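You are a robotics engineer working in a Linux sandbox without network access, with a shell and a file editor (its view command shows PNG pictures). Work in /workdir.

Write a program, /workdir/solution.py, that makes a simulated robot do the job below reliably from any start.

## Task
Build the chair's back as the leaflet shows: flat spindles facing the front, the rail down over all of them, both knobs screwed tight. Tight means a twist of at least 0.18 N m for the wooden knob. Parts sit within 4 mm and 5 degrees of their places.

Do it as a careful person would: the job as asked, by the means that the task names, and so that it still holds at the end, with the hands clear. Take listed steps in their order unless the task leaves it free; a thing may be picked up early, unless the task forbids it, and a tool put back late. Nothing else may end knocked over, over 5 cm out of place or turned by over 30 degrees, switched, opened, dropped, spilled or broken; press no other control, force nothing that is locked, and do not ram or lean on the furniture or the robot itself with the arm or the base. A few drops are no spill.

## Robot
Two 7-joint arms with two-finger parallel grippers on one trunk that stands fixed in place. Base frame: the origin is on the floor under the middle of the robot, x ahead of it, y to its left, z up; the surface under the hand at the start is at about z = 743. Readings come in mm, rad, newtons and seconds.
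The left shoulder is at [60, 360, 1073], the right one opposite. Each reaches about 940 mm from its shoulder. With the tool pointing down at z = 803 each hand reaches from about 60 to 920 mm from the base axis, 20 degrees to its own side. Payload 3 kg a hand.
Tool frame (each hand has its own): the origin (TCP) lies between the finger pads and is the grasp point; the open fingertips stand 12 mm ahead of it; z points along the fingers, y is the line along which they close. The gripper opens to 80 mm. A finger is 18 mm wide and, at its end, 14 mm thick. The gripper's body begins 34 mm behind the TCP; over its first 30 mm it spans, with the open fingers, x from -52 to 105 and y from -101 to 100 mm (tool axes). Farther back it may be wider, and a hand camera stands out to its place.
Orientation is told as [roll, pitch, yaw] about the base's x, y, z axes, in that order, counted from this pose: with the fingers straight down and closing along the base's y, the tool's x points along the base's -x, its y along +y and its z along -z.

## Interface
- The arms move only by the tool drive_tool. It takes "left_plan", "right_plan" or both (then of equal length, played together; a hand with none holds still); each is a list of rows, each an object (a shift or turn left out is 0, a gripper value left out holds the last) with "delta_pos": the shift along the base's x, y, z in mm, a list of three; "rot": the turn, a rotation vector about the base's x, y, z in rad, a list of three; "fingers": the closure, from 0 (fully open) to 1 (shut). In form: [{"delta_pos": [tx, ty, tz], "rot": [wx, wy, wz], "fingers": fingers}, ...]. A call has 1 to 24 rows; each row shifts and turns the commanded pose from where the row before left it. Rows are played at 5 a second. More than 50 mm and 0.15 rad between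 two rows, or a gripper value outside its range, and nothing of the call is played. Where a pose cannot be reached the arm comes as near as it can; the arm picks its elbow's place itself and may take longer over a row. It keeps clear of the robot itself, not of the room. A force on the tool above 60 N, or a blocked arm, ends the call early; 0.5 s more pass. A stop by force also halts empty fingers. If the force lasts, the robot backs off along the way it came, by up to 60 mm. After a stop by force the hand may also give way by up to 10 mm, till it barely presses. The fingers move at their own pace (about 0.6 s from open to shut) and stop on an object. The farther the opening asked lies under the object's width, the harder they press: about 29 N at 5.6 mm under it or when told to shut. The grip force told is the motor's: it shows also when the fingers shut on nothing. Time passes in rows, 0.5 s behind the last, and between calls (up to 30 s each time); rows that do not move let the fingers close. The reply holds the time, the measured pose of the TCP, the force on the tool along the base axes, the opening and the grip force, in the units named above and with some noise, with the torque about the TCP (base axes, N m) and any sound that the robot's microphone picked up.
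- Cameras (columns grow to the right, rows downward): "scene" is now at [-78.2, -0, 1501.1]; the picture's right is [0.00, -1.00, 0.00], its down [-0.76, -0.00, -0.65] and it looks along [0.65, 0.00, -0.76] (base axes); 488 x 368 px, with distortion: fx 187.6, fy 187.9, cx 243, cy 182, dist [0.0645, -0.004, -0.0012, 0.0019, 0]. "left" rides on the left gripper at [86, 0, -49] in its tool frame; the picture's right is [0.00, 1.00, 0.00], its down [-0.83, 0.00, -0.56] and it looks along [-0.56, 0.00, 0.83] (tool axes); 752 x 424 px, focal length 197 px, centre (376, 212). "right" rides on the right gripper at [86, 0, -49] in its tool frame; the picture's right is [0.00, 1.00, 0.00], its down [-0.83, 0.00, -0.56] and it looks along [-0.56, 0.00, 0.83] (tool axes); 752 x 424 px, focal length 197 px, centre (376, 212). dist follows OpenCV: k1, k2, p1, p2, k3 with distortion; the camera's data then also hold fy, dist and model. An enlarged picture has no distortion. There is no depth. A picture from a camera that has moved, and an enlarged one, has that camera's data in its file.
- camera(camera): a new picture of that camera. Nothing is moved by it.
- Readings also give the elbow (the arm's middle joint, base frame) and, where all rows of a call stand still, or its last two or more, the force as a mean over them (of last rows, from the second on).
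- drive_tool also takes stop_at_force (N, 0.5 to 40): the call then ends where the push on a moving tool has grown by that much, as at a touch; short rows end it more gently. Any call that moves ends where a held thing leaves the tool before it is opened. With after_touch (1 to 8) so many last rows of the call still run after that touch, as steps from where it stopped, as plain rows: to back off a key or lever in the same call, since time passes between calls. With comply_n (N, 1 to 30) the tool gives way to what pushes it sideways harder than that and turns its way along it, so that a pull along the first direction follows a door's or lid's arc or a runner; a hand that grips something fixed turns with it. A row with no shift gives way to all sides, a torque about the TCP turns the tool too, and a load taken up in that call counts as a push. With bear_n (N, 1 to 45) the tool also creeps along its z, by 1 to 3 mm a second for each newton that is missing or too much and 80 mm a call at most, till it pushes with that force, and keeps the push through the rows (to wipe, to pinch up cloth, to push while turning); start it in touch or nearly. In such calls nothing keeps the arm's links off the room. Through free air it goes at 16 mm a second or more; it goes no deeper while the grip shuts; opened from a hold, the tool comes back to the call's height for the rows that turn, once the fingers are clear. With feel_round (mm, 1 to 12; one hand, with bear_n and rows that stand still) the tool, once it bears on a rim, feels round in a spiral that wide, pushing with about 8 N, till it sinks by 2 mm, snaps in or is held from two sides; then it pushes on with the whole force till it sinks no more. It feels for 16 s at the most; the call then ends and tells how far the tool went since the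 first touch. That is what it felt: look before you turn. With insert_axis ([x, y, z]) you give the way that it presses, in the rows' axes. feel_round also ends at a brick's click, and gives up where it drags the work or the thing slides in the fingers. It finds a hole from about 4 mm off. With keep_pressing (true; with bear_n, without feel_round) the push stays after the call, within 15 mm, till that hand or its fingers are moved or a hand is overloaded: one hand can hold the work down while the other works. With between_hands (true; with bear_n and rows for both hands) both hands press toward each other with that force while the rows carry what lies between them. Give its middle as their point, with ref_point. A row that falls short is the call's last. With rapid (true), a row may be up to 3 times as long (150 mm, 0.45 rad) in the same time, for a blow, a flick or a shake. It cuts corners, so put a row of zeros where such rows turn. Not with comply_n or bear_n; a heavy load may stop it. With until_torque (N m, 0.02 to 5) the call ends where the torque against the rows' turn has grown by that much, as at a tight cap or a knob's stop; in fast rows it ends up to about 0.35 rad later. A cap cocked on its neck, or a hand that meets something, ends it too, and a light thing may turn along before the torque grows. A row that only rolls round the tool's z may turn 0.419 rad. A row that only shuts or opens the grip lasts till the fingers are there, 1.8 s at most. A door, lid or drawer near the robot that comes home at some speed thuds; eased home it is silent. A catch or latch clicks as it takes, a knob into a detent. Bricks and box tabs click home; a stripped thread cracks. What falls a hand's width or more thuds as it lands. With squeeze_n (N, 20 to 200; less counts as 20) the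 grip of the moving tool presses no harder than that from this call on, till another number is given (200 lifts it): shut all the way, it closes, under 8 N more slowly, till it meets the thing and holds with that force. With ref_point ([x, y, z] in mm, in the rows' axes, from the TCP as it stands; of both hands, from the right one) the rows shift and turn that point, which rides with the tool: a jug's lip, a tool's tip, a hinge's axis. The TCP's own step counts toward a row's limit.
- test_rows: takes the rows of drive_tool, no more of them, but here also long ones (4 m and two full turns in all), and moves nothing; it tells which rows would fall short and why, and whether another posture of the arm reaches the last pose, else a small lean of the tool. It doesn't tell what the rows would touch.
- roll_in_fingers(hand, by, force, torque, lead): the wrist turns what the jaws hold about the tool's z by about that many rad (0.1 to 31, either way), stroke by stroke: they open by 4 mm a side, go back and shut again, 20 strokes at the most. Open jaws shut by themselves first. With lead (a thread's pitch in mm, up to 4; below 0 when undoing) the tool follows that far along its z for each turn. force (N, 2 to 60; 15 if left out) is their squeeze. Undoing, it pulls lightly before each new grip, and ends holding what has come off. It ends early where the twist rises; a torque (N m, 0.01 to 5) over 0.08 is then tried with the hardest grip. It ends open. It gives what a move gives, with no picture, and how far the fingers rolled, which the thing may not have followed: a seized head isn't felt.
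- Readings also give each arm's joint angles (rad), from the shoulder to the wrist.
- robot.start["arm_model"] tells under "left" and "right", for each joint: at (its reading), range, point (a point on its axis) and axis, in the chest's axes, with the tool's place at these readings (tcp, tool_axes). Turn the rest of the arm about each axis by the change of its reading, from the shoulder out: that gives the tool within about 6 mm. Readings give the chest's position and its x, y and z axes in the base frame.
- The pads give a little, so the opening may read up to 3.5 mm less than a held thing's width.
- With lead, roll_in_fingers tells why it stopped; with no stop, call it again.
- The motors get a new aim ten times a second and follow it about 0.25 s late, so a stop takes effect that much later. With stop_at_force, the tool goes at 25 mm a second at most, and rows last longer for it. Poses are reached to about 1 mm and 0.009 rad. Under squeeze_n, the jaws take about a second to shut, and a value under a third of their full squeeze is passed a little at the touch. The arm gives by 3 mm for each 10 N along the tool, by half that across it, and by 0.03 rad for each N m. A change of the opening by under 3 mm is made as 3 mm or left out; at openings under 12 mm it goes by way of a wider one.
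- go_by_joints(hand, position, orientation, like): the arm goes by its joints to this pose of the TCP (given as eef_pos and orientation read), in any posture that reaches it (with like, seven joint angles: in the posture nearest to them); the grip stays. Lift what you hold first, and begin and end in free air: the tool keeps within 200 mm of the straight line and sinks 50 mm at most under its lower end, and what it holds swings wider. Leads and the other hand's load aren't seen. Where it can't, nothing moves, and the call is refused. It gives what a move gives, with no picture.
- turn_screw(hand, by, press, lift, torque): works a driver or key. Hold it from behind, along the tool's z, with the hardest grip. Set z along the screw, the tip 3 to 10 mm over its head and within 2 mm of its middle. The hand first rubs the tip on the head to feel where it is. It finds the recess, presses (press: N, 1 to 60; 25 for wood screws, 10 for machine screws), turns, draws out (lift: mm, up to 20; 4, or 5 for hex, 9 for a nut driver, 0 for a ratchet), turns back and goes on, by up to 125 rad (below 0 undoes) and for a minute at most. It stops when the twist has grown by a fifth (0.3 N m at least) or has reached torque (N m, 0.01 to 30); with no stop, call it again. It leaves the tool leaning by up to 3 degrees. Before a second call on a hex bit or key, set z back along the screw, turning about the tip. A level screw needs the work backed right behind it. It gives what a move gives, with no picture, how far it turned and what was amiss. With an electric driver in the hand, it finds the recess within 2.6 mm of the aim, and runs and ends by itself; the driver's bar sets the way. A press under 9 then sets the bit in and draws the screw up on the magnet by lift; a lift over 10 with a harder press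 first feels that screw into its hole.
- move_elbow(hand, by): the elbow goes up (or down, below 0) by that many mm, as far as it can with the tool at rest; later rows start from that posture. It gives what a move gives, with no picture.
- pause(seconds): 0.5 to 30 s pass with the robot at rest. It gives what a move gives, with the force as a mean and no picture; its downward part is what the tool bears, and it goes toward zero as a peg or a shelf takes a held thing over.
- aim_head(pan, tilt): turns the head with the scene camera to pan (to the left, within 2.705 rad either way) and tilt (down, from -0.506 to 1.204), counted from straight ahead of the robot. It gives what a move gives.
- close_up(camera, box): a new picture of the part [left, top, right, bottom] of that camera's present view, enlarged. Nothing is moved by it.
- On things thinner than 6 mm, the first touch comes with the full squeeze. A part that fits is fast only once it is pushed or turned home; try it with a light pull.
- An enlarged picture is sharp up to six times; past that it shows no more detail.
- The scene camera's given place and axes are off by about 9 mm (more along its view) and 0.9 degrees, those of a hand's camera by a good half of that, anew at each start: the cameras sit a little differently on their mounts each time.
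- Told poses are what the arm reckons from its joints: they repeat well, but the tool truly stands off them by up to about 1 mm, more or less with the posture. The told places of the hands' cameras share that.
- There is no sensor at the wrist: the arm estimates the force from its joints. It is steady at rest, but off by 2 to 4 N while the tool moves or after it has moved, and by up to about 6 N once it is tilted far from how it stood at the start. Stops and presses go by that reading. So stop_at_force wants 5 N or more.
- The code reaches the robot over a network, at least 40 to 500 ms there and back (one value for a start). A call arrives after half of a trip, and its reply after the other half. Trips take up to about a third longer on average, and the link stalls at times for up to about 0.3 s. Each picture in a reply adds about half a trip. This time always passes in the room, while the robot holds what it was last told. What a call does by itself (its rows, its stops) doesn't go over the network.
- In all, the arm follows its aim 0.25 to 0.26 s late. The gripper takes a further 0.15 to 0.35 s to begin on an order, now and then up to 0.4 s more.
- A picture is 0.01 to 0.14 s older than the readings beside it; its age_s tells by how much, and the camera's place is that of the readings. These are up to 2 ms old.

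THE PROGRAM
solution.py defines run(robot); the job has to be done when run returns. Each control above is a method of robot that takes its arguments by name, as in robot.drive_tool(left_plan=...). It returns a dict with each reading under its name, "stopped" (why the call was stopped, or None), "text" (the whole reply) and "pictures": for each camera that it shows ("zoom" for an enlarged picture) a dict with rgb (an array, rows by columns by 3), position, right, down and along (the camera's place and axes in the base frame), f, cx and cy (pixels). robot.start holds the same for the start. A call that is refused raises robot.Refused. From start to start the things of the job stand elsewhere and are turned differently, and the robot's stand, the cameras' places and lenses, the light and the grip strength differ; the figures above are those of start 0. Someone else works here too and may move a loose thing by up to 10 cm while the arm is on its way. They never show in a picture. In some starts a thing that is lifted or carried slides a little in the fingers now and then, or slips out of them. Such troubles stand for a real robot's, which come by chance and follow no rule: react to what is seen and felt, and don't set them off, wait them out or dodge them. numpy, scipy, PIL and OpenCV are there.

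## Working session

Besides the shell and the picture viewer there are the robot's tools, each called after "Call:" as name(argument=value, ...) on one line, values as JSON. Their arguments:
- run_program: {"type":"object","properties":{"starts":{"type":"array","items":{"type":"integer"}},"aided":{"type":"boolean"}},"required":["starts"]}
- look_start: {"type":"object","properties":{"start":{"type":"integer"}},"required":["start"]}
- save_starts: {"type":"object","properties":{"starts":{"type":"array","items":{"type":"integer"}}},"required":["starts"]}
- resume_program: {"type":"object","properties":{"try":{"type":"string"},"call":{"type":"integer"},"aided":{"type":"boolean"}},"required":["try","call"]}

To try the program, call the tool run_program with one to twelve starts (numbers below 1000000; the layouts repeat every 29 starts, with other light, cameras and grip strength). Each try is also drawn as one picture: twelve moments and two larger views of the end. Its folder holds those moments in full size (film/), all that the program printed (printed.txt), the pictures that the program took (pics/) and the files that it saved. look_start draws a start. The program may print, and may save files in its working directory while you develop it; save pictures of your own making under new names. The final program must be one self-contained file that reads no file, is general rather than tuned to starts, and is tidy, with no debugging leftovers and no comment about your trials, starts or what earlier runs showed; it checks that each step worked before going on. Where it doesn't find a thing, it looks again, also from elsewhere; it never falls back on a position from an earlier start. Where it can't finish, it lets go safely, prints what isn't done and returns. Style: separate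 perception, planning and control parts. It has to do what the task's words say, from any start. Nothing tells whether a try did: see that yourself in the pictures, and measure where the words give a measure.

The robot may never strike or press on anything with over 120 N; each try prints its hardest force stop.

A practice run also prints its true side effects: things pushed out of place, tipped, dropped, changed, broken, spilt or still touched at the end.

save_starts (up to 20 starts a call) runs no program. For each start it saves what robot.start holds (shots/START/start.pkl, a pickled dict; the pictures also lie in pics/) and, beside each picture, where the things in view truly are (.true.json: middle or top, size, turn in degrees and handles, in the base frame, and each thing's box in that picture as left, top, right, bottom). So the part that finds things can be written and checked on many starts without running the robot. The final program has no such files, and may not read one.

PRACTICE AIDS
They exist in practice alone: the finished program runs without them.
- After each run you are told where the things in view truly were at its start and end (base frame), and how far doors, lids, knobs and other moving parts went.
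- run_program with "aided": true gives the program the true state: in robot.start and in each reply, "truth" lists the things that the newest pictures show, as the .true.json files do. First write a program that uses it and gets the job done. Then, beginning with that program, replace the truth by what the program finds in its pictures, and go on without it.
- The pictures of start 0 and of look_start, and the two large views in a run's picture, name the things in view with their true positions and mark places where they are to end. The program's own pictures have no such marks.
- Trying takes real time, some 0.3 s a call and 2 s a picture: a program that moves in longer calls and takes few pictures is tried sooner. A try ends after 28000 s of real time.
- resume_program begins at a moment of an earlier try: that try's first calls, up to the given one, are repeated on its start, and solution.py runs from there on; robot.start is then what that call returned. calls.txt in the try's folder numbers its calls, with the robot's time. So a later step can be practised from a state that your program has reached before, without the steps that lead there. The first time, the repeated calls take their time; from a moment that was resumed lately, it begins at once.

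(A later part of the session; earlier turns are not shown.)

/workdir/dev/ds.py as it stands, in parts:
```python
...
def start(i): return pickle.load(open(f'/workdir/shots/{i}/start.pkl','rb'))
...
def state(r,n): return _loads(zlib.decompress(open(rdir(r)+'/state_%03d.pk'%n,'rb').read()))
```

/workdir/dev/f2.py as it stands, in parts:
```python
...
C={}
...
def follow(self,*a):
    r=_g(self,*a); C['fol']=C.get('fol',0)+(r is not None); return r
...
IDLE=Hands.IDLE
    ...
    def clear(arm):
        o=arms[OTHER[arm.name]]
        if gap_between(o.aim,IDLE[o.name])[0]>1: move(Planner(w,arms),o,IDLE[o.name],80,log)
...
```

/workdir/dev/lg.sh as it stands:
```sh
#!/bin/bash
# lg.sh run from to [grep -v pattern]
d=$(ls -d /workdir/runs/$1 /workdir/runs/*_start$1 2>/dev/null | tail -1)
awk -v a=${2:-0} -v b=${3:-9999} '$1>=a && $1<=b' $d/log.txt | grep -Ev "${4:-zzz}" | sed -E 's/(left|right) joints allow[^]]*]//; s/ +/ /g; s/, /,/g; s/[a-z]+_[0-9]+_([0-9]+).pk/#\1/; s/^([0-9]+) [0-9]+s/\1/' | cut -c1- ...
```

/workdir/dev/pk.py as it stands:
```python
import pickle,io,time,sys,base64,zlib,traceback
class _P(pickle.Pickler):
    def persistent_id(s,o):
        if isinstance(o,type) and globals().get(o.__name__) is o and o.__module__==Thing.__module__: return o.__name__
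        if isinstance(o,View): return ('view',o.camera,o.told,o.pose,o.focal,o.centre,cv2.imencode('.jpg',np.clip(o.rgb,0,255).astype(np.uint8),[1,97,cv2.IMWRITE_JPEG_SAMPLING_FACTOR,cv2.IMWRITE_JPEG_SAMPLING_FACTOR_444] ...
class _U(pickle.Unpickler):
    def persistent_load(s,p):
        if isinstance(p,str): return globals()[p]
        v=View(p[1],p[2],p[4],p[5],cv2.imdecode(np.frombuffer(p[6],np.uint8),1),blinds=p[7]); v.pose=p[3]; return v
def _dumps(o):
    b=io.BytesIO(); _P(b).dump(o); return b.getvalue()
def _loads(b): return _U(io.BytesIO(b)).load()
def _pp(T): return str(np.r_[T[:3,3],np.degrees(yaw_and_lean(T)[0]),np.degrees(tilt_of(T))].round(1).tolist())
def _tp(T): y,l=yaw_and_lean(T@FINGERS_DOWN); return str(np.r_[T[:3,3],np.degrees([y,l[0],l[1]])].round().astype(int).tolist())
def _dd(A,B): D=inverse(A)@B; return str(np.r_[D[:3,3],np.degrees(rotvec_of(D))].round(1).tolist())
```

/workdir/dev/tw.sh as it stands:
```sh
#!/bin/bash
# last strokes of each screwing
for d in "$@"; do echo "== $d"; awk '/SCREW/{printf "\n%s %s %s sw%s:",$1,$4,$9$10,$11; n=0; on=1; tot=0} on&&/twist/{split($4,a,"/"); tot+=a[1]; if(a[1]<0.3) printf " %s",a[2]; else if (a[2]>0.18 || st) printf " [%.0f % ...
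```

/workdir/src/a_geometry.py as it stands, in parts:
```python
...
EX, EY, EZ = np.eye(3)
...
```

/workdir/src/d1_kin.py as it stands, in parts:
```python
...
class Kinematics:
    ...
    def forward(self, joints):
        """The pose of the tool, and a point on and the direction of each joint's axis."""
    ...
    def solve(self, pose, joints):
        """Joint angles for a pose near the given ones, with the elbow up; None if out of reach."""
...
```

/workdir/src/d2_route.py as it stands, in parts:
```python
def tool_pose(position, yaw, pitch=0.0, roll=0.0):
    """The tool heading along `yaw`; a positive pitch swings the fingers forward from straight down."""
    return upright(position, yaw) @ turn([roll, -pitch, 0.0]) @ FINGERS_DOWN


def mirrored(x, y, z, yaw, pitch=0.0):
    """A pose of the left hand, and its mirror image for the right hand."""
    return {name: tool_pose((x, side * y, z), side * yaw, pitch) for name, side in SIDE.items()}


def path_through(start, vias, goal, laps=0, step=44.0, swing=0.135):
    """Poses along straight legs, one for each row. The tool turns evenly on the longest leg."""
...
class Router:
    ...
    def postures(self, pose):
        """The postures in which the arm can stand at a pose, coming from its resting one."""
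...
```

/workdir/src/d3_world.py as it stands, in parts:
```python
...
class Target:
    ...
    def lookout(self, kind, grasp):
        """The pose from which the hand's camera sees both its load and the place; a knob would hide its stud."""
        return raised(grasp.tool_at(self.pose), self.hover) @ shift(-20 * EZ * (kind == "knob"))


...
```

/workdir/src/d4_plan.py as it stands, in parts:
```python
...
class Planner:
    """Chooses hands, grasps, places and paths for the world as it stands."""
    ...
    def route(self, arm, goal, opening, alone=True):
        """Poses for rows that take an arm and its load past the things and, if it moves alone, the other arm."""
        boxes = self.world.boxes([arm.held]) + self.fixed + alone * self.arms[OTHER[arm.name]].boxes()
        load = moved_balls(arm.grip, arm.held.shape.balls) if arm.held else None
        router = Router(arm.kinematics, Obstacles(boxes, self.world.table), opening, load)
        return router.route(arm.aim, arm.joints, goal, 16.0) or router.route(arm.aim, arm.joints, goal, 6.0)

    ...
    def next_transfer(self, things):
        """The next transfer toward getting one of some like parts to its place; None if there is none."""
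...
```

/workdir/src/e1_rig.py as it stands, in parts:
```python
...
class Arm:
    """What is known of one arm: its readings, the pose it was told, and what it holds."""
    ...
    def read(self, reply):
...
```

```bash
cd /workdir && grep -n "TROUBLE\|go failed" runs/016_start23/log.txt | head; dev/lg.sh 016_start23 190 999 | tail -40; grep -n "go failed" runs/016_start1/log.txt
```

```text
118:184 269s    go failed left [385, -143, 1039, -87, 0, 0] at [596, 184, 815, 178, 0, 0] [2.5, -0.8, -2.18, 2.09, -0.98, 0.8, -2.24]
120:184 269s TROUBLE there is no free path
123:190 269s    go failed left [386, -144, 1040, -87, 0, 0] at [596, 184, 815, 178, 0, 0] [2.5, -0.8, -2.18, 2.09, -0.98, 0.8, -2.24]
125:190 269s TROUBLE there is no free path
128:196 269s    go failed left [386, -145, 1040, -87, 0, 0] at [596, 184, 815, 178, 0, 0] [2.5, -0.8, -2.18, 2.09, -0.98, 0.8, -2.24]
130:196 269s TROUBLE there is no free path
133:202 269s    go failed left [620, -130, 839, -87, 0, 0] at [596, 184, 815, 178, 0, 0] [2.5, -0.8, -2.18, 2.09, -0.98, 0.8, -2.24]
135:202 269s TROUBLE there is no free path
138:208 269s    go failed left [660, -5, 839, 123, 0, 0] at [596, 184, 815, 178, 0, 0] [2.5, -0.8, -2.18, 2.09, -0.98, 0.8, -2.24]
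140:208 269s TROUBLE there is no free path
190 follow True 0.75/1298 [-1.7,-0.1,1.0,0.0,0.0,0.2]
190 PUT left rail fitted 0 [386,-144,957,-87,0,0] 956.7
190 go failed left [386,-144,1040,-87,0,0] at [596,184,815,178,0,0] [2.5,-0.8,-2.18,2.09,-0.98,0.8,-2.24]
190 elbow left [2.5,-0.8,-2.18,2.09,-0.98,0.8,-2.24] None
190 TROUBLE there is no free path
196 follow True 0.74/1300 [-0.1,0.0,0.2,0.0,0.0,0.0]
196 PUT left rail fitted 0 [386,-145,957,-87,0,0] 956.9
196 go failed left [386,-145,1040,-87,0,0] at [596,184,815,178,0,0] [2.5,-0.8,-2.18,2.09,-0.98,0.8,-2.24]
196 elbow left [2.5,-0.8,-2.18,2.09,-0.98,0.8,-2.24] None
196 TROUBLE there is no free path
202 follow True 0.74/1301 [0.1,-0.0,-0.1,0.0,0.0,-0.0]
202 PUT left rail loose None [620,-130,807,-87,0,0] 806.8
202 go failed left [620,-130,839,-87,0,0] at [596,184,815,178,0,0] [2.5,-0.8,-2.18,2.09,-0.98,0.8,-2.24]
202 elbow left [2.5,-0.8,-2.18,2.09,-0.98,0.8,-2.24] None
202 TROUBLE there is no free path
208 follow True 0.74/1299 [-0.1,0.1,0.1,0.0,0.0,0.0]
208 PUT left rail loose None [660,-5,807,123,0,0] 806.9
208 go failed left [660,-5,839,123,0,0] at [596,184,815,178,0,0] [2.5,-0.8,-2.18,2.09,-0.98,0.8,-2.24]
208 elbow left [2.5,-0.8,-2.18,2.09,-0.98,0.8,-2.24] None
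208 TROUBLE there is no free path
208 PUT left rail loose None [534,-148,807,-57,0,0] 806.9
208 go failed left [534,-148,839,-57,0,0] at [596,184,815,178,0,0] [2.5,-0.8,-2.18,2.09,-0.98,0.8,-2.24]
208 elbow left [2.5,-0.8,-2.18,2.09,-0.98,0.8,-2.24] None
209 . stop l[597,183,773,178,0,0] z772.9 o26.4 F[0,1,-5] T0.35 
210 . l[596,183,773,178,0,0] z773.4 o50.4 F[0,1,0] T0.07 
212 END sel bll flf flf rof rof rof rof knl knl flf real 711 cpu 101
220:416 556s    go failed left [420, 600, 1230, -63, 0, -23] at [419, 600, 1223, -63, 0, -23] [-1.38, -0.4, 0.49, 2.04, 0.54, 1.65, -2.04]
```

```bash
cd /workdir && dev/lg.sh 016_start23 160 185; dev/lg.sh 016_start1 405 420 twist; cat dev/ds.py | head -40; ls runs/016_start23/state_18*; grep -c elbow runs/016_*/log.txt
```

```text
161 locate seat True 0.87/124 [0.0,0.3,-0.6,0.0,0.0,0.1] #36
161 inhand round True 0.82/168 [0.4,-1.3,-1.1,0.1,0.1,0.0] 1 #37
163 . stop r[400,-11,932,108,0,-16] z932.2 o9.2 F[0,1,4] T0.12 
163 lower round True [-0.3,-0.3,-4.5,-0.1,0.2,-0.3]
164 . r[400,-12,931,108,0,-16] z931.2 o30.0 F[2,0,0] T0.07 
167 locate round True 0.92/136 [-0.8,0.6,-1.0,-0.3,-0.0,-0.0] #38
167 -> fitted [401.1,-10.4,757.7,168.3,0.3]
167 TAKE right flat standing seat 1 [400,-230,935,64,0,0] at 177 w 9.0
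170 locate flat True 0.91/92 [1.3,0.1,-0.2,-0.0,0.0,0.3] #39
170 TAKE right flat standing seat 3 [385,-144,935,64,0,0] at 177 w 9.0
173 locate flat True 0.91/93 [-0.1,0.4,-0.1,-0.1,0.0,1.2] #40
173 TAKE right flat standing seat 5 [390,-55,936,63,0,0] at 177 w 9.0
176 locate flat True 0.90/92 [0.8,0.4,0.1,0.1,0.2,-2.4] #41
176 TAKE left rail loose None None [594,184,772,178,0,0] at 23 w 26.0
178 elbow left [2.36,-0.48,-2.0,2.13,-0.57,0.88,-2.47] [238.0,430.0,1338.2]
180 locate rail True 0.76/222 [3.5,-1.3,-0.0,0.0,0.0,-0.5] #42
182 . stop l[597,183,771,178,0,0] z770.7 o50.0 F[1,2,1] T0.28 
183 . l[597,183,771,178,0,0] z770.6 o26.4 F[1,2,1] T0.34 
184 PUT left rail fitted 0 [385,-143,956,-87,0,0] 955.7
184 go failed left [385,-143,1039,-87,0,0] at [596,184,815,178,0,0] [2.5,-0.8,-2.18,2.09,-0.98,0.8,-2.24]
184 elbow left [2.5,-0.8,-2.18,2.09,-0.98,0.8,-2.24] [308.9,461.9,1258.1]
184 TROUBLE there is no free path
405 . l[570,359,762,-59,1,32] z762.1 o28.3 F[-1,1,-2] T0.24 
406 PUT left knob fitted 1 [709,-247,989,144,0,32] 988.7
407 elbow left [-2.08,-1.03,2.55,0.89,0.53,0.79,-3.16] [249.9,116.0,1178.0]
409 stud True 0.90/89 [1.0,-1.9,0.1,0.0,0.0,-0.0] #65
409 inhand knob True 0.94/142 [0.2,1.1,0.7,-0.1,-0.0,-0.0] 1 #66
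411 . stop l[707,-246,991,145,1,32] z990.6 o28.3 F[-5,5,10] T0.04 
411 lower knob True [0.4,-0.0,2.5,0.3,-0.5,0.9]
412 . l[707,-246,991,145,1,32] z990.6 o51.3 F[-2,3,0] T0.01 
415 locate knob True 0.96/195 [-0.6,0.0,2.6,0.0,0.0,0.0] #67
415 -> fitted [708.0,-247.4,972.9,-155.7,0.0]
415 SCREW right [708,-247,991,55,0,0] 1.9
416 go failed left [420,600,1230,-63,0,-23] at [419,600,1223,-63,0,-23] [-1.38,-0.4,0.49,2.04,0.54,1.65,-2.04]
416 TROUBLE a move fell short (out of reach)
import sys,glob,pickle,time
for f in sorted(glob.glob('/workdir/src/*.py')): exec(compile(open(f).read(),f,'exec'))
np.set_printoptions(suppress=True,precision=2,linewidth=200)
RUNS={int(d.split('start')[1]):d for d in glob.glob('/workdir/runs/01[01]_start*')}
def load(s,n,mount=np.eye(4)):
    d=pickle.load(open((RUNS[s] if s in RUNS else s)+'/'+n+'.pkl','rb'))
    cam=d.get('camera') or ('scene' if 'scene' in n else 'left' if ('left' in n or n[:4] in('rail','knob')) else 'right')
    bl=d['blinds']
    if 'camera' not in d:
        F=d['told']@turn(0.596*EX); F[:3,3]=0
        bl=[box(carry(inverse(F),p).min(0),carry(inverse(F),p).max(0),0,F) for p in bl]
    v=View(cam,d['told'],d['focal'],d['centre'],cv2.imdecode(d['jpg'],1),mount[cam] if isinstance(mount,dict) else d.get('mount',mount),bl); v.d=d
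    return v
def truth(s): return pickle.load(open(RUNS[s]+'/truth.pkl','rb'))
def hcat(ims):
    h=max(i.shape[0] for i in ims)
    return np.hstack([np.pad(i,((0,h-i.shape[0]),(0,2),(0,0))) for i in ims])
def vcat(ims):
    w=max(i.shape[1] for i in ims)
    return np.vstack([np.pad(i,((0,2),(0,w-i.shape[1]),(0,0))) for i in ims])
def show(im,n='a',w=None):
    if w and im.shape[1]>w: im=cv2.resize(im,None,fx=w/im.shape[1],fy=w/im.shape[1],interpolation=cv2.INTER_AREA)
    cv2.imwrite(f'/workdir/view/{n}.png',im[...,::-1] if im.ndim==3 else im)
def fitw(im,w): return cv2.resize(im,None,fx=w/im.shape[1],fy=w/im.shape[1],interpolation=cv2.INTER_AREA)
def grey(a,lo,hi): return np.repeat((np.clip((np.nan_to_num(a)-lo)/(hi-lo),0,1)*255).astype(np.uint8)[...,None],3,-1)
def start(i): return pickle.load(open(f'/workdir/shots/{i}/start.pkl','rb'))
def true_things(tr):
    out=[]; leaf=None
    for x in tr:
        c=np.array(x['centre'],float); yaw=np.radians(x['yaw']); z0=x['foot_top_z'][0]; n=x['name']
        if n=='chair seat': out.append(Thing('seat',upright([*c[:2],z0+34],yaw)@shift(0,149.5,0)))
        elif n=='top rail': out.append(Thing('rail',upright([*c[:2],z0],yaw)@shift(0,27,0)))
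        elif n=='wooden knob': out.append(Thing('knob',upright([*c[:2],z0],0)))
        elif n=='spindle block': out.append(Thing('block',upright([*c[:2],z0+35],yaw+(np.pi/2 if x['size'][0]<100 else 0))))
        elif 'spindle' in n:
            if x['tilt']<20: out.append(Thing(n.split()[0],upright([*c[:2],z0],yaw),'standing'))
            else: out.append(Thing(n.split()[0],upright(c,yaw)@turn(np.pi/2*EX)@shift(0,0,-94.5)))
        elif n=='leaflet': leaf=box(-np.array(x['size'])/2,np.array(x['size'])/2,0,upright(c,yaw))
    return out,leaf
def topview(th,leaf=None,sc=0.5,im=None,col=None):
runs/016_start23/state_184.pk
runs/016_start0/log.txt:0
runs/016_start1/log.txt:3
runs/016_start12/log.txt:0
runs/016_start15/log.txt:0
runs/016_start16/log.txt:3
runs/016_start19/log.txt:0
runs/016_start2/log.txt:1
runs/016_start23/log.txt:10
runs/016_start24/log.txt:0
runs/016_start4/log.txt:7
runs/016_start7/log.txt:5
runs/016_start9/log.txt:6
```

```bash
cd /workdir && cat dev/pk.py dev/v.py dev/ed.py dev/tv.py; cat dev/f2.py; sed -n 40,80p dev/ds.py
```

```text
import pickle,io,time,sys,base64,zlib,traceback
class _P(pickle.Pickler):
    def persistent_id(s,o):
        if isinstance(o,type) and globals().get(o.__name__) is o and o.__module__==Thing.__module__: return o.__name__
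        if isinstance(o,View): return ('view',o.camera,o.told,o.pose,o.focal,o.centre,cv2.imencode('.jpg',np.clip(o.rgb,0,255).astype(np.uint8),[1,97,cv2.IMWRITE_JPEG_SAMPLING_FACTOR,cv2.IMWRITE_JPEG_SAMPLING_FACTOR_444])[1].tobytes(),o.blinds)
class _U(pickle.Unpickler):
    def persistent_load(s,p):
        if isinstance(p,str): return globals()[p]
        v=View(p[1],p[2],p[4],p[5],cv2.imdecode(np.frombuffer(p[6],np.uint8),1),blinds=p[7]); v.pose=p[3]; return v
def _dumps(o):
    b=io.BytesIO(); _P(b).dump(o); return b.getvalue()
def _loads(b): return _U(io.BytesIO(b)).load()
def _pp(T): return str(np.r_[T[:3,3],np.degrees(yaw_and_lean(T)[0]),np.degrees(tilt_of(T))].round(1).tolist())
def _tp(T): y,l=yaw_and_lean(T@FINGERS_DOWN); return str(np.r_[T[:3,3],np.degrees([y,l[0],l[1]])].round().astype(int).tolist())
def _dd(A,B): D=inverse(A)@B; return str(np.r_[D[:3,3],np.degrees(rotvec_of(D))].round(1).tolist())
# v.py run k... : redo the fits of saved looks and draw them
exec(open('/workdir/dev/ds.py').read())
def redo(r,k):
    d=pk(r,k); th,vs,w=d[:3]
    f=best(fit(th,vs,play_in_hand(th,d[3],s),w.things) for s in (2,7)) if len(d)>3 else refit(th,vs,[t for t in w.things if t is not th])
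    return f,th,vs,w
def crop(v,t,others,W,H,m=25):
    im=draw(v,[t],others,2); p=v.project(t.points)*2
    if v.camera!='scene': p=np.array(im.shape[1::-1])-p
    lo=np.clip(p.min(0)-m*2,0,np.array(im.shape[1::-1])-10).astype(int); hi=np.maximum(p.max(0)+m*2,lo+10).astype(int); return boxfit(im[lo[1]:hi[1],lo[0]:hi[0]],W,H)
if __name__=='__main__':
    import os; ims=[]; r=None
    for k in sys.argv[1:]:
        if r is None or ':' in k: r=k.strip(':'); continue
        f,th,vs,w=redo(r,k); print(r,k,f.thing.kind,round(f.match,2),f.count,_dd(th.pose,f.thing.pose))
        ims+=[crop(v,f.thing,[t for t in w.things if t is not th],*eval(os.environ.get('S','600,700,60'))) for v in vs]
    sheet(ims,int(os.environ.get('C',6)))
def sub(f,a,b,n=1):
    f='/workdir/'+f if '/' in f else __import__('glob').glob('/workdir/src/'+f+'*')[0]
    s=open(f).read(); assert a in s,(f,a); assert n!=1 or s.count(a)==1,('many',f,a); open(f,'w').write(s.replace(a,b))
__name__='x'
exec(open('/workdir/dev/f2.py').read())
ims=[]
for i in map(int,sys.argv[1:]):
    w=world_of(i); th,leaf=true_things(things(i)); im=topview(w.things,leaf,0.27); cv2.putText(im,str(i),(5,20),0,.7,(0,0,0),2); ims.append(im[30:-15])
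sheet(ims,5)
exec(open('/workdir/dev/ds.py').read())
import os; sys.path.insert(0,'dev'); from lay import things
def world_of(i,flip=0):
    th,leaf=true_things(things(i)); w=World(); w.things=th; w.seat=w.every('seat')[0]; w.clutter=[]; w.seat_home=w.seat.middle; w.table_top=corners((230,-700,0),(1150,800,0))
    if leaf:
        F,h,_=leaf; w.clutter=[(F@shift(0,0,hh/2-h[2]),np.array([h[0]-d,h[1]-d,hh/2]),0) for d,hh in ((0,70),(25,150),(55,280))]
    sp=[t for t in th if t.state=='standing']
    if not w.every('block'):
        r=w.every('round'); th.append(Thing('block',upright(r[3].pose[:3,3]+25*EZ,bearing(r[3].middle-r[0].middle))))
    b=w.every('block')[0]
    for t in sp: t.base=b; t.place=int(round(carry(inverse(b.pose),t.middle)[0]/48))+3
    for t in w.every('flat','loose'):
        t.pose=resting('flat',WAYS_UP['flat'][i%29==24],(*t.middle[:2],w.table),0); t.pose=resting('flat',WAYS_UP['flat'][i%29==24],(*t.middle[:2],w.table),np.radians([x for x in things(i) if x['tilt']>20][0]['yaw'])-np.pi/2*(i%29!=24)+flip*np.pi-bearing(t.pose[:3,2]))
    return w
C={}
_f=Router.is_free
def is_free(self,*a):
    r=_f(self,*a); C['free' if r else 'blk']=C.get('free' if r else 'blk',0)+1; C['R']=self; return r
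Router.is_free=is_free
_g=Kinematics.follow
def follow(self,*a):
    r=_g(self,*a); C['fol']=C.get('fol',0)+(r is not None); return r
Kinematics.follow=follow
def desc(T): y,l=yaw_and_lean(T@FINGERS_DOWN); return str(np.r_[T[:3,3],np.degrees([y,*l])].round().astype(int))
def move(pl,arm,goal,op,log):
    C.clear(); p=pl.route(arm,goal,op)
    if p is None:
        R=C.pop('R',None)
        if os.environ.get('V'): log.append('\n   '+str((arm.name,bool(arm.held),dict(C),desc(arm.aim),desc(goal),str(arm.joints),R and str(np.r_[R.hand_clearance(arm.aim),R.hand_clearance(goal)])))+'\n')
    if p is None: log.append('NOROUTE'); arm.joints=(pl.router(arm,op,None).postures(goal) or [arm.joints])[0]
    else: arm.joints=arm.kinematics.follow(p,arm.joints)[-1]
    arm.aim=arm.pose=goal

IDLE=Hands.IDLE
if __name__=='__main__':
  for i in map(int,sys.argv[2:]):
    w=world_of(i,int(sys.argv[1])); arms={h:Arm(h,start(i)) for h in HANDS}; log=[]; t0=time.time()
    def clear(arm):
        o=arms[OTHER[arm.name]]
        if gap_between(o.aim,IDLE[o.name])[0]>1: move(Planner(w,arms),o,IDLE[o.name],80,log)
    for kind in ('flat','round','rail','knob'):
        n=0
        while w.every(kind,'loose','standing','held'):
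            pl=Planner(w,arms); c=w.every(kind,'held') or w.every(kind,'loose','standing'); t=pl.next_transfer(c); n+=1
            if c[0].state!='held' and kind!='knob':
                t1=time.time(); d=pl.making_room(c,t)
                if d:
                    w.move(w.seat,w.after_dragging(d.place,d.offset).seat.pose); log.append('DRAG%d%s%s:%.1f(%ds)'%(d.place,d.offset[:2].round(),desc(d.pose),d.cost,time.time()-t1)); continue
            if not t or n>16:
                log.append(kind.upper()+'!!'); x=c[0]; g=w.places_for(x)[0]; x.pose,x.state,x.base,x.place=g.pose,g.state,g.base,g.place
                for a in arms.values(): a.held=None
                continue
            x=t.thing; take=t.grasp.tool_to_take(x); a=t.arm; g=t.target; clear(a)
            if x.state!='held':
                if t.cost>1.5 or x.state=='loose' or g.state!='fitted': log.append('%s%s%s%s>%s%s:%.1f'%(kind[:2],'%d_%d'%(n,inverse(t.grasp.grip)[2,3]) if x.state=='loose' and kind=='flat' else '',t.arm.name[0].upper(),'p%.0f'%(10*tilt_of(take@FINGERS_DOWN)) if tilt_of(take@FINGERS_DOWN)>.1 else '',g.state[0] if g.state!='fitted' else '',g.place if g.place is not None else '',t.cost))
                move(pl,a,raised(take,rise_over(x)),t.grasp.opening,log); a.held,a.grasp=x,replace(t.grasp,cost=0); a.aim=a.pose=raised(take,45); x.state,x.base,x.place='held',None,None; x.pose=raised(x.pose@t.grasp.swing,45)
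            elif g.state=='held':
                b=arms[OTHER[a.name]]; move(pl,a,t.grasp.tool_at(g.pose),t.grasp.width,log); x.pose=g.pose; a.opening=12
                move(pl,b,g.next_hold.tool_at(g.pose@shift(50*EZ)),30,log); b.held,b.grasp=x,replace(g.next_hold,cost=0); a.held=None; b.aim=b.pose=g.next_hold.tool_at(g.pose); a.aim=a.pose=a.aim@shift(-50*EZ)
                if os.environ.get('V'): log.append('\n meet '+desc(a.aim)+str(a.joints)+desc(b.aim)+str(b.joints)+'\n')
            else:
                move(pl,a,raised(t.grasp.tool_at(g.pose),g.hover),t.grasp.width,log); a.held=None; a.aim=a.pose=raised(t.grasp.tool_at(g.pose),50)
                if g.state=='standing': log.append('s%d'%g.place)
                x.pose,x.state,x.base,x.place=g.pose,g.state,g.base,g.place
    for k in w.every('knob'):
        r=Planner(w,arms).screwing(k); log.append('sc%s%.1f'%(r.arm.name[0].upper(),r.sweep) if r else 'SCREW!!')
    print(i,'%.0fs'%(time.time()-t0),*log,flush=True)
def topview(th,leaf=None,sc=0.5,im=None,col=None):
    if im is None: im=np.full((int(1000*sc),int(1400*sc),3),255,np.uint8)
    px=lambda P:np.int32(np.c_[(700-P[:,1])*sc,(1150-P[:,0])*sc]*16)
    for t in th:
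        for p in t.pieces(): cv2.polylines(im,[cv2.convexHull(px(p))],True,col or ((200,0,0) if t.state=='loose' and t.kind in('flat','round') else (0,0,0)),1,cv2.LINE_AA,4)
    if leaf: cv2.polylines(im,[cv2.convexHull(px(carry(leaf[0],corners(-leaf[1],leaf[1]))))],True,(0,0,200),1,cv2.LINE_AA,4)
    for s in (1,-1): cv2.polylines(im,[px(ring(800,0,90)+(60,360*s,0))],True,(0,160,0),1,cv2.LINE_AA,4)
    return im

def draw(v,things,others=(),sc=1):
    im=np.ascontiguousarray(np.clip(v.rgb,0,255).astype(np.uint8))
    if sc!=1: im=cv2.resize(im,None,fx=sc,fy=sc,interpolation=cv2.INTER_CUBIC if sc>1 else cv2.INTER_AREA)
    for t in things:
        o=outline_of(t,v,others)
        if not o: continue
        off,cl=o.nearest_edges(3.5*o.tolerance()); ok=(cl>.22)&(abs(off)<1.3*o.tolerance())
        for p,k in zip((v.project(o.points)+.5)*sc-.5,ok): cv2.circle(im,tuple(int(x*16) for x in p),14,(0,255,0) if k else (255,0,255),-1,cv2.LINE_AA,4)
    return im if v.camera=='scene' else np.ascontiguousarray(im[::-1,::-1])
def boxfit(im,w,h):
    k=min(w/im.shape[1],h/im.shape[0]); return cv2.resize(im,None,fx=k,fy=k,interpolation=cv2.INTER_AREA)
def sheet(ims,cols,n='a'): show(vcat([hcat(ims[i:i+cols]) for i in range(0,len(ims),cols)]),n)
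def pp(T): return np.r_[T[:3,3],np.degrees(yaw_and_lean(T)[0]),np.degrees(tilt_of(T))]
def rect(v,o,ex,ey,xs,ys):
    X,Y=np.meshgrid(xs,ys); return np.clip(read_at(v.rgb,v.project(o+X[...,None]*ex+Y[...,None]*ey)),0,255).astype(np.uint8)
def gridded(v,o,ex,ey,xr,yr,st,g=10,gamma=1):
    xs=np.arange(xr[0],xr[1],st); ys=np.arange(yr[1],yr[0],-st)
    im=np.ascontiguousarray((255*(rect(v,o,ex,ey,xs,ys)/255)**gamma).astype(np.uint8)); ov=im.copy()
    X=range(int(np.ceil(xr[0]/g))*g,int(xr[1]),g); Y=range(int(np.ceil(yr[0]/g))*g,int(yr[1]),g)
    for x in X: ov[:,min(len(xs)-1,int(round((x-xr[0])/st)))]=(0,255,0)
    for y in Y: ov[min(len(ys)-1,int(round((yr[1]-y)/st)))]=(0,255,0)
    im=cv2.addWeighted(im,.75,ov,.25,0)
    for x in X: cv2.putText(im,str(x),(int((x-xr[0])/st),10),0,.35,(255,255,0))
    for y in Y: cv2.putText(im,str(y),(0,int((yr[1]-y)/st)),0,.35,(255,255,0))
    return im
exec(open('/workdir/dev/pk.py').read())
def rdir(r): return (glob.glob('/workdir/runs/'+r) or sorted(glob.glob('/workdir/runs/*_start'+r)))[-1]
def pk(r,n): return _loads(open(glob.glob(rdir(r)+'/*_*_'+str(n)+'.pk')[0] if not str(n).endswith('pk') else rdir(r)+'/'+n,'rb').read())
def state(r,n): return _loads(zlib.decompress(open(rdir(r)+'/state_%03d.pk'%n,'rb').read()))
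```

```bash
cd /workdir && cat > dev/h1.py <<'E'
__name__='x'
exec(open('/workdir/dev/f2.py').read())
j=state('016_start23',184); a=j.arms['left']; pl=Planner(j.world,j.arms); t=pl.next_transfer([a.held])
print(a.kinematics.low,a.kinematics.high)
goal=t.target.lookout('rail',a.grasp)
C.clear(); p=pl.route(a,goal,26); print(p is not None,{k:v for k,v in C.items() if k!='R'}); R=C['R']; print(R.laps(a.aim,a.joints,goal))
for laps in (0,-1):
    P=path_through(a.aim,[a.aim[:3,3]+300*EZ],goal,laps); q=a.joints
    for i,x in enumerate(P):
        n=a.kinematics.solve(x,q)
        if n is None: print('fail',laps,i,len(P),q); break
        q=n
    else: print('ok',laps,q)
a.joints=R.postures(a.aim)[0]; print(a.joints)
C.clear(); p=pl.route(a,goal,26); print(p is not None,{k:v for k,v in C.items() if k!='R'})
E
python3 dev/h1.py; grep -h -B1 "elbow" runs/016_start{1,16,4,7,9}/log.txt | cut -c1-130 | grep -v "^--" | head -50
```

```text
[-2.86 -1.73 -2.86  0.1  -2.86 -0.58 -3.65] [2.86 1.73 2.86 3.04 2.86 3.12 2.08]
False {'fol': 2, 'blk': 264, 'free': 72}
[0]
fail 0 19 21 [ 2.77 -1.   -1.47  1.91 -1.    1.47 -0.23]
fail -1 21 43 [ 2.5  -1.4  -1.17  1.93 -1.26  1.87 -3.53]
[ 0.05  0.49  0.25  2.15 -0.23  0.53 -2.71]
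True {'fol': 2, 'blk': 55, 'free': 1}
398 519s TAKE left knob loose None None [571, 360, 760, -60, 0, 32] at 18 w 30.0
400 534s    elbow left [-1.98, -0.89, 2.09, 2.1, 0.4, 0.96, -1.17] [234.1, 139.0, 1239.0]
406 540s PUT left knob fitted 1 [709, -247, 989, 144, 0, 32] 988.7
407 545s    elbow left [-2.08, -1.03, 2.55, 0.89, 0.53, 0.79, -3.16] [249.9, 116.0, 1178.0]
553 747s SCREW right [701, -254, 982, 54, 0, 0] 1.9
555 761s    elbow right [-1.97, -0.85, 1.79, 1.66, 0.85, 1.35, -1.29] [232.1, -161.9, 1266.9]
57 86s TAKE right flat standing block 6 [660, -384, 923, -36, 0, 0] at 177 w 9.0
59 96s    elbow right [-2.14, -0.58, 1.98, 1.95, 0.62, 1.03, 0.19] [232.0, -232.3, 1320.0]
65 104s PUT right flat fitted 3 [640, 33, 925, 37, 0, 0] 924.7
66 107s    elbow right [-1.98, -0.71, 2.4, 1.5, 0.51, 1.13, -0.33] [210.9, -150.2, 1273.1]
74 115s TAKE right flat standing block 5 [612, -386, 924, 69, 0, 16] at 177 w 9.0
75 121s    elbow right [-2.3, 1.09, 2.16, 2.03, -0.49, 1.62, -1.08] [-62.1, -598.0, 1260.1]
185 282s TAKE right flat loose None None [506, -128, 793, 94, 0, 27] at 168 w 9.0
187 309s    elbow right [-1.42, -0.52, 1.98, 2.22, 0.09, 0.93, -1.14] [105.8, -165.0, 1331.2]
193 315s PUT right flat standing 0 [603, 76, 917, 118, 0, -57] 916.7
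194 322s    elbow right [-2.17, -0.77, 2.44, 1.55, 1.46, 1.56, -2.23] [253.1, -169.9, 1254.9]
202 328s TAKE left flat standing seat 0 [602, 77, 926, -93, 0, 0] at 177 w 9.0
203 334s    elbow right [-2.55, 0.81, 2.2, 2.06, -0.24, 1.52, -1.31] [-63.9, -523.9, 1326.9]
328 501s TAKE right flat standing seat 5 [601, -146, 926, 102, 0, 0] at 177 w 9.0
329 504s    elbow right [-0.58, 0.38, 1.02, 2.05, -0.41, 0.93, -1.12] [229.0, -387.0, 1350.9]
331 504s TAKE right flat standing seat 1 [612, 31, 924, 58, 0, 0] at 177 w 9.0
333 512s    elbow right [-1.68, -0.84, 2.01, 1.6, 0.79, 1.23, -0.83] [163.0, -111.1, 1258.0]
354 540s TAKE right rail standing seat 0 [618, -54, 945, 86, 0, 0] at 23 w 26.0
356 549s    elbow right [-0.37, 0.57, 1.03, 1.78, -0.56, 1.11, -0.66] [278.9, -370.0, 1314.9]
358 549s TAKE left knob loose None None [596, 372, 756, -60, 0, 0] at 18 w 30.0
359 555s    elbow right [-2.34, 1.03, 2.16, 2.03, -0.45, 1.6, -1.12] [-63.1, -585.1, 1275.1]
130 222s HANDOVER right [480, -48, 1067, 90, 0, -45] [480, 48, 1153, -30, -39, -23]
131 225s    elbow right [-1.22, 0.94, 1.75, 2.48, -0.5, 0.5, -0.73] [221.7, -563.1, 1269.8]
141 238s PUT left flat fitted 1 [730, 137, 923, 68, 0, 0] 923.3
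142 241s    elbow right [-2.22, 1.2, 2.18, 2.03, -0.58, 1.68, -0.99] [-53.9, -621.9, 1230.0]
269 417s TAKE left rail loose None None [566, 350, 759, 2, 0, -9] at 23 w 26.0
271 425s    elbow left [-1.65, -0.47, 1.71, 2.42, 0.79, 0.64, -0.48] [152.9, 213.0, 1348.9]
277 432s PUT left rail fitted 0 [752, 51, 943, -83, 0, -9] 943.1
278 437s    elbow left [-2.27, -0.83, 2.35, 1.17, 0.72, 1.31, -1.34] [280.0, 188.1, 1243.0]
288 446s TAKE left knob loose None None [552, 466, 754, -45, 0, 0] at 18 w 30.0
289 451s    elbow left [-2.53, 0.83, 2.18, 2.06, -0.26, 1.52, -1.3] [-65.8, 530.9, 1321.3]
122 198s HANDOVER left [480, 62, 1062, 90, 0, 49] [480, -62, 1158, 150, -43, -25]
123 206s    elbow left [-1.18, 1.43, 1.71, 2.46, -1.04, 0.74, -3.58] [252.9, 617.9, 1128.0]
133 218s PUT right flat fitted 1 [615, 4, 922, 146, 0, 0] 922.0
135 225s    elbow left [-2.53, 0.83, 2.18, 2.05, -0.26, 1.52, -1.29] [-65.0, 530.0, 1322.1]
194 301s TAKE right round standing block 5 [356, -71, 921, 124, 0, 0] at 177 w 9.1
196 310s    elbow right [1.82, -0.48, -1.07, 2.61, -0.56, 0.87, -0.96] [157.9, -451.0, 1371.1]
405 559s PUT left knob fitted 1 [356, 54, 980, -95, 0, 0] 980.1
406 563s    elbow left [-0.26, -0.57, 1.02, 2.5, 0.56, 1.04, -1.26] [-51.2, 258.1, 1363.0]
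584 851s SCREW left [708, 31, 975, -72, 0, 0] 1.9
586 866s    elbow left [-2.08, -0.81, 2.24, 1.29, 0.62, 1.33, -1.07] [244.9, 161.1, 1254.0]
604 887s    locate knob True 0.90/166 [0.0, 0.4, 0.1, 0.0, 0.0, 0.0] loc_604_81.pk
605 891s    elbow left [-2.39, 0.98, 2.16, 2.04, -0.4, 1.58, -1.15] [-65.9, 572.1, 1286.8]
```

```bash
cd /workdir && cat > dev/h2.py <<'E'
__name__='x'
exec(open('/workdir/dev/f2.py').read())
a=Arm('left',start(0)); k=a.kinematics
for pitch in (0,0.5,-0.4):
  print('pitch',pitch)
  for z in (780,900,1000,1100,1170,1230):
    row=[]
    for r in (350,400,450,500,550,600,650,700,750):
        q=k.follow(path_through(k.tool,[],tool_pose((60+r,360,z),0,pitch)),k.rest)
        if q is None: row.append('   -- '); continue
        P=k.forward(q[-1])[1]; row.append('%6.2f'%(q[-1][1]))
    print(z,*row)
for n,p in (('idle',IDLE['left']),('a',mirrored(600,620,1150,-1.4,0.5)['left']),('b',mirrored(620,560,1170,-1.5,0.4)['left']),('c',mirrored(650,560,1200,-1.6,0.4)['left'])):
    print(n,k.follow(path_through(k.tool,[],p),k.rest)[-1])
E
python3 dev/h2.py
```

```text
pitch 0
780   0.22   0.29   0.36   0.44   0.53   0.63   0.73   0.86   1.02
900  -0.25  -0.11   0.02   0.14   0.26   0.38   0.51   0.65   0.83
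1000  -0.52  -0.35  -0.20  -0.05   0.09   0.23   0.37   0.53   0.73
1100  -0.65  -0.48  -0.32  -0.16  -0.01   0.14   0.30   0.48   0.74
1170  -0.67  -0.51  -0.35  -0.19  -0.04   0.12   0.29   0.51    -- 
1230  -0.65  -0.50  -0.34  -0.19  -0.03   0.14   0.33   0.62    -- 
pitch 0.5
780    --     --     --    0.55   0.59   0.65   0.72   0.81   0.91
900    --     --    0.03   0.13   0.22   0.32   0.43   0.54   0.66
1000    --     --   -0.32  -0.17  -0.03   0.10   0.22   0.35   0.49
1100  -0.96  -0.73  -0.54  -0.37  -0.21  -0.06   0.08   0.22   0.38
1170  -0.99  -0.79  -0.61  -0.44  -0.28  -0.13   0.02   0.17   0.34
1230  -0.98  -0.80  -0.63  -0.47  -0.31  -0.16  -0.00   0.16   0.33
pitch -0.4
780   0.29   0.37   0.46   0.56   0.67   0.79   0.94   1.18    -- 
900  -0.06   0.07   0.19   0.32   0.45   0.59   0.75   1.00    -- 
1000  -0.26  -0.11   0.03   0.17   0.32   0.47   0.66    --     -- 
1100  -0.37  -0.21  -0.06   0.09   0.25   0.43   0.67    --     -- 
1170  -0.39  -0.23  -0.08   0.08   0.25   0.46    --     --     -- 
1230  -0.38  -0.22  -0.07   0.10   0.30   0.58    --     --     -- 
idle [-0.11 -0.42 -0.53  2.06  0.19  1.5  -1.72]
a [-0.39  0.25 -0.24  1.56  0.5   1.58 -2.09]
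b [-0.3   0.2  -0.19  1.57  0.4   1.55 -2.03]
c [-0.35  0.33 -0.13  1.29  0.39  1.71 -2.06]
```

View /workdir/start0/pics/000_scene.png

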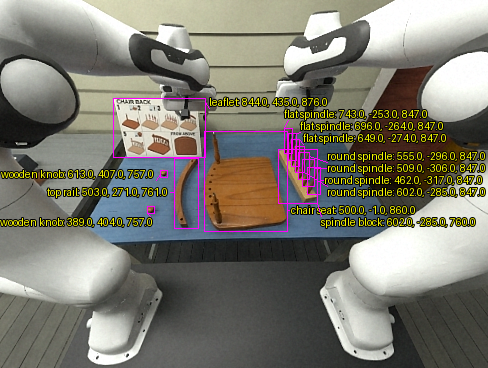

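```bash
cd /workdir && for s in 9 12; do grep -B4 "has missed" runs/016_start$s/log.txt | grep -E "stop|TAKE" | sed -E 's/ +/ /g; s/, /,/g' | cut -c1-200; done; dev/tw.sh 016_start{0,1,19,24,7,15,16} | cut -c1-260; dev/tw.sh 016_start4 | cut -c1-600 | head -4; cat dev/test_knob.py
```

```text
286 428s TAKE left rail standing seat 0 [533,-2,941,-4,0,0] at 23 w 26.0
291 432s . stop l[532,-4,939,-4,0,0] z938.7 o50.1 F[0,0,1] T0.06 
316 457s TAKE left knob loose None None [514,611,753,-75,0,0] at 18 w 30.0
322 468s . stop l[512,608,750,-74,0,0] z750.3 o51.1 F[1,0,1] T-0.03 
343 478s TAKE left knob loose None None [514,611,753,15,0,0] at 18 w 30.0
349 496s . stop l[511,608,751,15,0,0] z750.6 o51.1 F[0,1,0] T-0.03 
370 506s TAKE left knob loose None None [542,659,753,-75,0,0] at 18 w 30.0
376 525s . stop l[540,659,751,-74,0,0] z750.7 o51.1 F[0,0,1] T0.03 
263 326s TAKE left rail loose None None [429,264,765,-178,0,0] at 23 w 26.0
268 336s . l[432,267,806,-178,0,0] z805.5 o50.0 F[1,-1,1] T0.02 the left forearm leant on something,up to 113 N stops so far: 1 stopped in row 5 (left hand): the arm was blocked; the commanded pose is
269 338s . l[430,263,935,-178,0,0] z935.1 o50.0 F[0,-2,0] T-0.02 stops so far: 1
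def _test(job):
    H=job.hands; knob=job.world.every('knob','fitted')[0]; R=job.rig.robot
    p=Planner(job.world,job.arms).screwing(knob); arm=p.arm; M=p.middle
    def yaw():
        r=R.close_up(camera=arm.name,box=[300,150,450,280]); k=[t for t in r['truth'] if t['name']=='wooden knob' and t['centre'][2]>900][0]; return k['yaw']
    def ang(): return bearing((arm.pose@inverse(M))[:3,0])
    def at(a,dz): return raised(upright(M[:3,3],a)@shift(-M[:3,3])@M,dz)
    H.go({arm:raised(M,45)},42); job.eyes.look_at(arm,knob); M=shift(carry(knob.pose,KNOB_GRIP*EZ)-M[:3,3])@M; H.slide(arm,M,stop_at_force=10); print('y0',yaw())
    for k in range(9): H.stroke(arm,raised(M,-0.6*k),1.9,0.38)
    H.stroke(arm,raised(M,-5.4),1.6,0.38); print('y',yaw())
    def sweep(a,b,pace,dz,loc=np.eye(4)):
        H.play({arm:[at(x,dz)@loc for x in np.linspace(ang(),a,int(abs(a-ang())/.3)+3)[1:]]},rapid=True); H.set_fingers(arm,0); o=arm.opening
        H.play({arm:[at(x,dz)@loc for x in np.linspace(a,b,int(abs(a-b)/pace)+2)[1:]]},rapid=True); t=arm.torque[2]; H.set_fingers(arm,42); return '%.2f/%s'%(t-arm.torque[2],yaw())
    def loosen():
        for k in range(8):
            y=yaw()
            if y>-102: return y
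            d=np.radians(-100-y)/2+.05*k
            sweep(-d,d,.2,-15 if k>1 else -10)
        return yaw()
    for name,sw,pace,dz,loc in (('probe',.08,.04,-6.4,None),('probe deep',.08,.04,-11,None),('probe x5',.08,.04,-6.4,shift(5,0,0)),('probe pitch',.08,.04,-6.4,turn(.2*EY)),('probe roll',.08,.04,-6.4,turn(.15*EX)),('med',.3,.04,-6.4,None),('med fast',.3,.31,-6.4,None),('long',1.6,.14,-6.4,None),('long fast',1.6,.38,-6.4,None),('long deep',1.6,.14,-11,None),('long high',1.6,.14,-3,None)):
        y=loosen(); print(name,y,*[sweep(sw,-sw,pace,dz,np.eye(4) if loc is None else loc) for k in range(4 if sw<.1 else 2)])bash: dev/tw.sh: Permission denied
bash: dev/tw.sh: Permission denied
```

```bash
cd /workdir && for s in 0 4 7; do echo "== $s"; awk '/SCREW/{n++; printf "\n"} n>=1&&n<=2&&/twist/{printf "%s ",$4} n>=1&&n<=2&&/stopped/{printf "S"}' runs/016_start$s/log.txt | sed 's/3.80\//L/g; s/0.16\//s/g' | cut -c1-420; echo; done; grep -h "lower knob\|lower rail" runs/016_*/log.txt | awk '{$1="";$2="";print}' | tr -d ' ' | tr '\n' ' '
```

```text
== 0

L-0.03 L0.04 L-0.06 L-0.03 L-0.05 L0.01 L0.05 L-0.02 L0.04 L0.24 s0.32 s0.38 S
L-0.01 L0.01 L-0.03 L0.00 L0.03 L-0.06 L-0.02 L0.02 L-0.01 L0.13 S0.17/0.05 s0.34 s0.29 s0.33 s0.31 s0.35 

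== 4

L-0.03 L0.02 L-0.03 L0.09 L-0.03 L-0.01 L-0.03 L-0.05 L0.03 L0.19 s0.05 s0.14 s0.15 s0.08 s0.12 s0.08 s0.11 s0.10 S0.11/-0.17 s0.23 s0.17 s0.09 s0.15 s0.11 s0.18 s0.11 s0.06 S0.12/-0.15 s0.08 s0.07 s0.12 s0.03 s0.06 L0.27 s0.05 s0.11 s0.18 s-0.03 s0.03 S1.78/-0.10 s0.10 s0.08 s0.09 s0.10 s0.14 s0.12 s0.15 s0.08 S0.09/-0.11 s0.21 s0.09 s0.17 s0.20 s0.03 s0.12 s0.00 S0.20/0.00 s0.18 s0.07 s0.09 s0.11 s0.10 s0.15 s0.11 
S0.20/-0.27 s0.09 s0.20 s0.13 s0.15 s0.09 s0.15 s0.14 s0.19 L0.10 S0.28/-0.21 s0.18 s0.05 s0.12 s0.18 s0.15 s0.06 s0.11 s0.14 L0.11 s0.19 s0.10 s0.13 s0.15 s0.22 s0.17 s0.15 s0.18 S0.26/-0.29 s0.13 s0.23 s0.19 s0.22 s0.14 s0.14 s0.11 s0.20 S0.10/-0.22 s0.14 s0.20 s0.19 s0.12 s0.07 s0.17 s0.23 s0.20 S0.09/-0.11 s0.20 s0.06 s0.11 s0.09 s0.26 s0.25 s0.13 s0.14 S0.12/-0.06 s0.17 s0.26 s0.24 s0.26 s0.13 s0.19 s0.20 s0.17 

== 7

L0.02 L-0.01 L0.00 L0.00 L0.01 L0.02 L-0.01 L0.03 L0.01 S3.72/-0.40 s0.00 s0.73 
L0.05 L0.02 L0.08 L0.01 L-0.03 L-0.02 L-0.05 L-0.10 L0.01 L-0.04 S2.51/0.06 s0.13 s0.60 

lowerrailTrue[-1.9,-1.4,-0.6,-2.0,-4.1,0.3] lowerknobTrue[0.1,0.0,-0.6,-0.0,0.3,0.2] lowerknobTrue[0.8,-0.2,1.6,0.2,0.3,-0.3] lowerrailTrue[0.3,0.4,-1.1,-0.3,0.0,0.2] lowerrailTrue[-0.4,-0.5,-0.8,-0.2,0.1,-0.3] lowerrailTrue[-0.1,0.1,-0.9,-0.0,0.2,0.0] lowerknobTrue[-0.1,0.3,0.3,0.1,-0.0,-0.1] lowerknobTrue[0.4,-0.0,2.5,0.3,-0.5,0.9] lowerrailTrue[0.4,-0.5,-1.0,-0.6,-0.1,0.1] lowerknobTrue[0.3,-0.3,-0.6,-0.3,-0.0,0.1] lowerknobTrue[0.4,0.3,-0.1,-0.0,-0.1,0.7] lowerrailTrue[-0.2,-0.9,-1.3,-0.2,0.8,-0.4] lowerknobTrue[0.7,2.1,-0.1,-0.2,-0.1,0.5] lowerknobTrue[-0.4,-0.8,-1.4,-0.2,0.1,0.5] lowerrailTrue[-0.2,0.3,0.3,-0.5,0.1,-0.2] lowerknobTrue[-0.4,0.3,-0.4,-0.0,-0.3,0.3] lowerknobTrue[0.1,-0.2,-1.3,0.1,-0.1,-0.3] lowerrailTrue[-0.1,-1.2,-1.3,-0.1,0.0,-0.1] lowerknobTrue[-0.0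,0.1,-0.1,-0.1,-0.3,-0.1] lowerknobTrue[1.3,-0.1,-0.1,-0.1,-0.2,-0.4] lowerknobTrue[-0.3,-0.4,-1.1,0.1,0.1,0.4] lowerrailTrue[-1.5,1.6,-1.4,-1.2,1.8,0.9] lowerrailTrue[-0.5,1.5,-1.1,-0.6,3.0,0.5] lowerrailTrue[-0.5,-0.1,0.2,-0.3,-0.1,0.0] lowerknobTrue[-0.0,0.1,-0.1,-0.2,-0.3,0.4] lowerknobTrue[0.2,0.0,-0.9,0.2,0.1,-0.3] lowerrailTrue[0.6,0.2,-3.1,0.0,0.4,0.2] lowerknobTrue[0.2,-0.3,-1.6,-0.1,-0.2,0.0] lowerknobTrue[-0.2,0.3,-1.1,0.1,-0.1,0.2] lowerrailTrue[0.0,0.3,-0.4,-0.2,0.4,0.1] lowerknobTrue[-0.6,0.2,-0.4,-0.2,-0.1,-0.2] lowerknobTrue[-0.4,0.2,-1.6,0.1,-0.0,0.6] lowerrailTrue[0.1,1.2,0.5,-0.5,-0.2,-0.5] lowerrailTrue[0.5,3.1,-0.3,-0.2,-0.0,-2.1] lowerknobTrue[-0.3,0.3,0.1,0.1,0.4,0.5] lowerknobTrue[-2.2,1.2,0.2,-0.1,-0.3,-0.8] 
```

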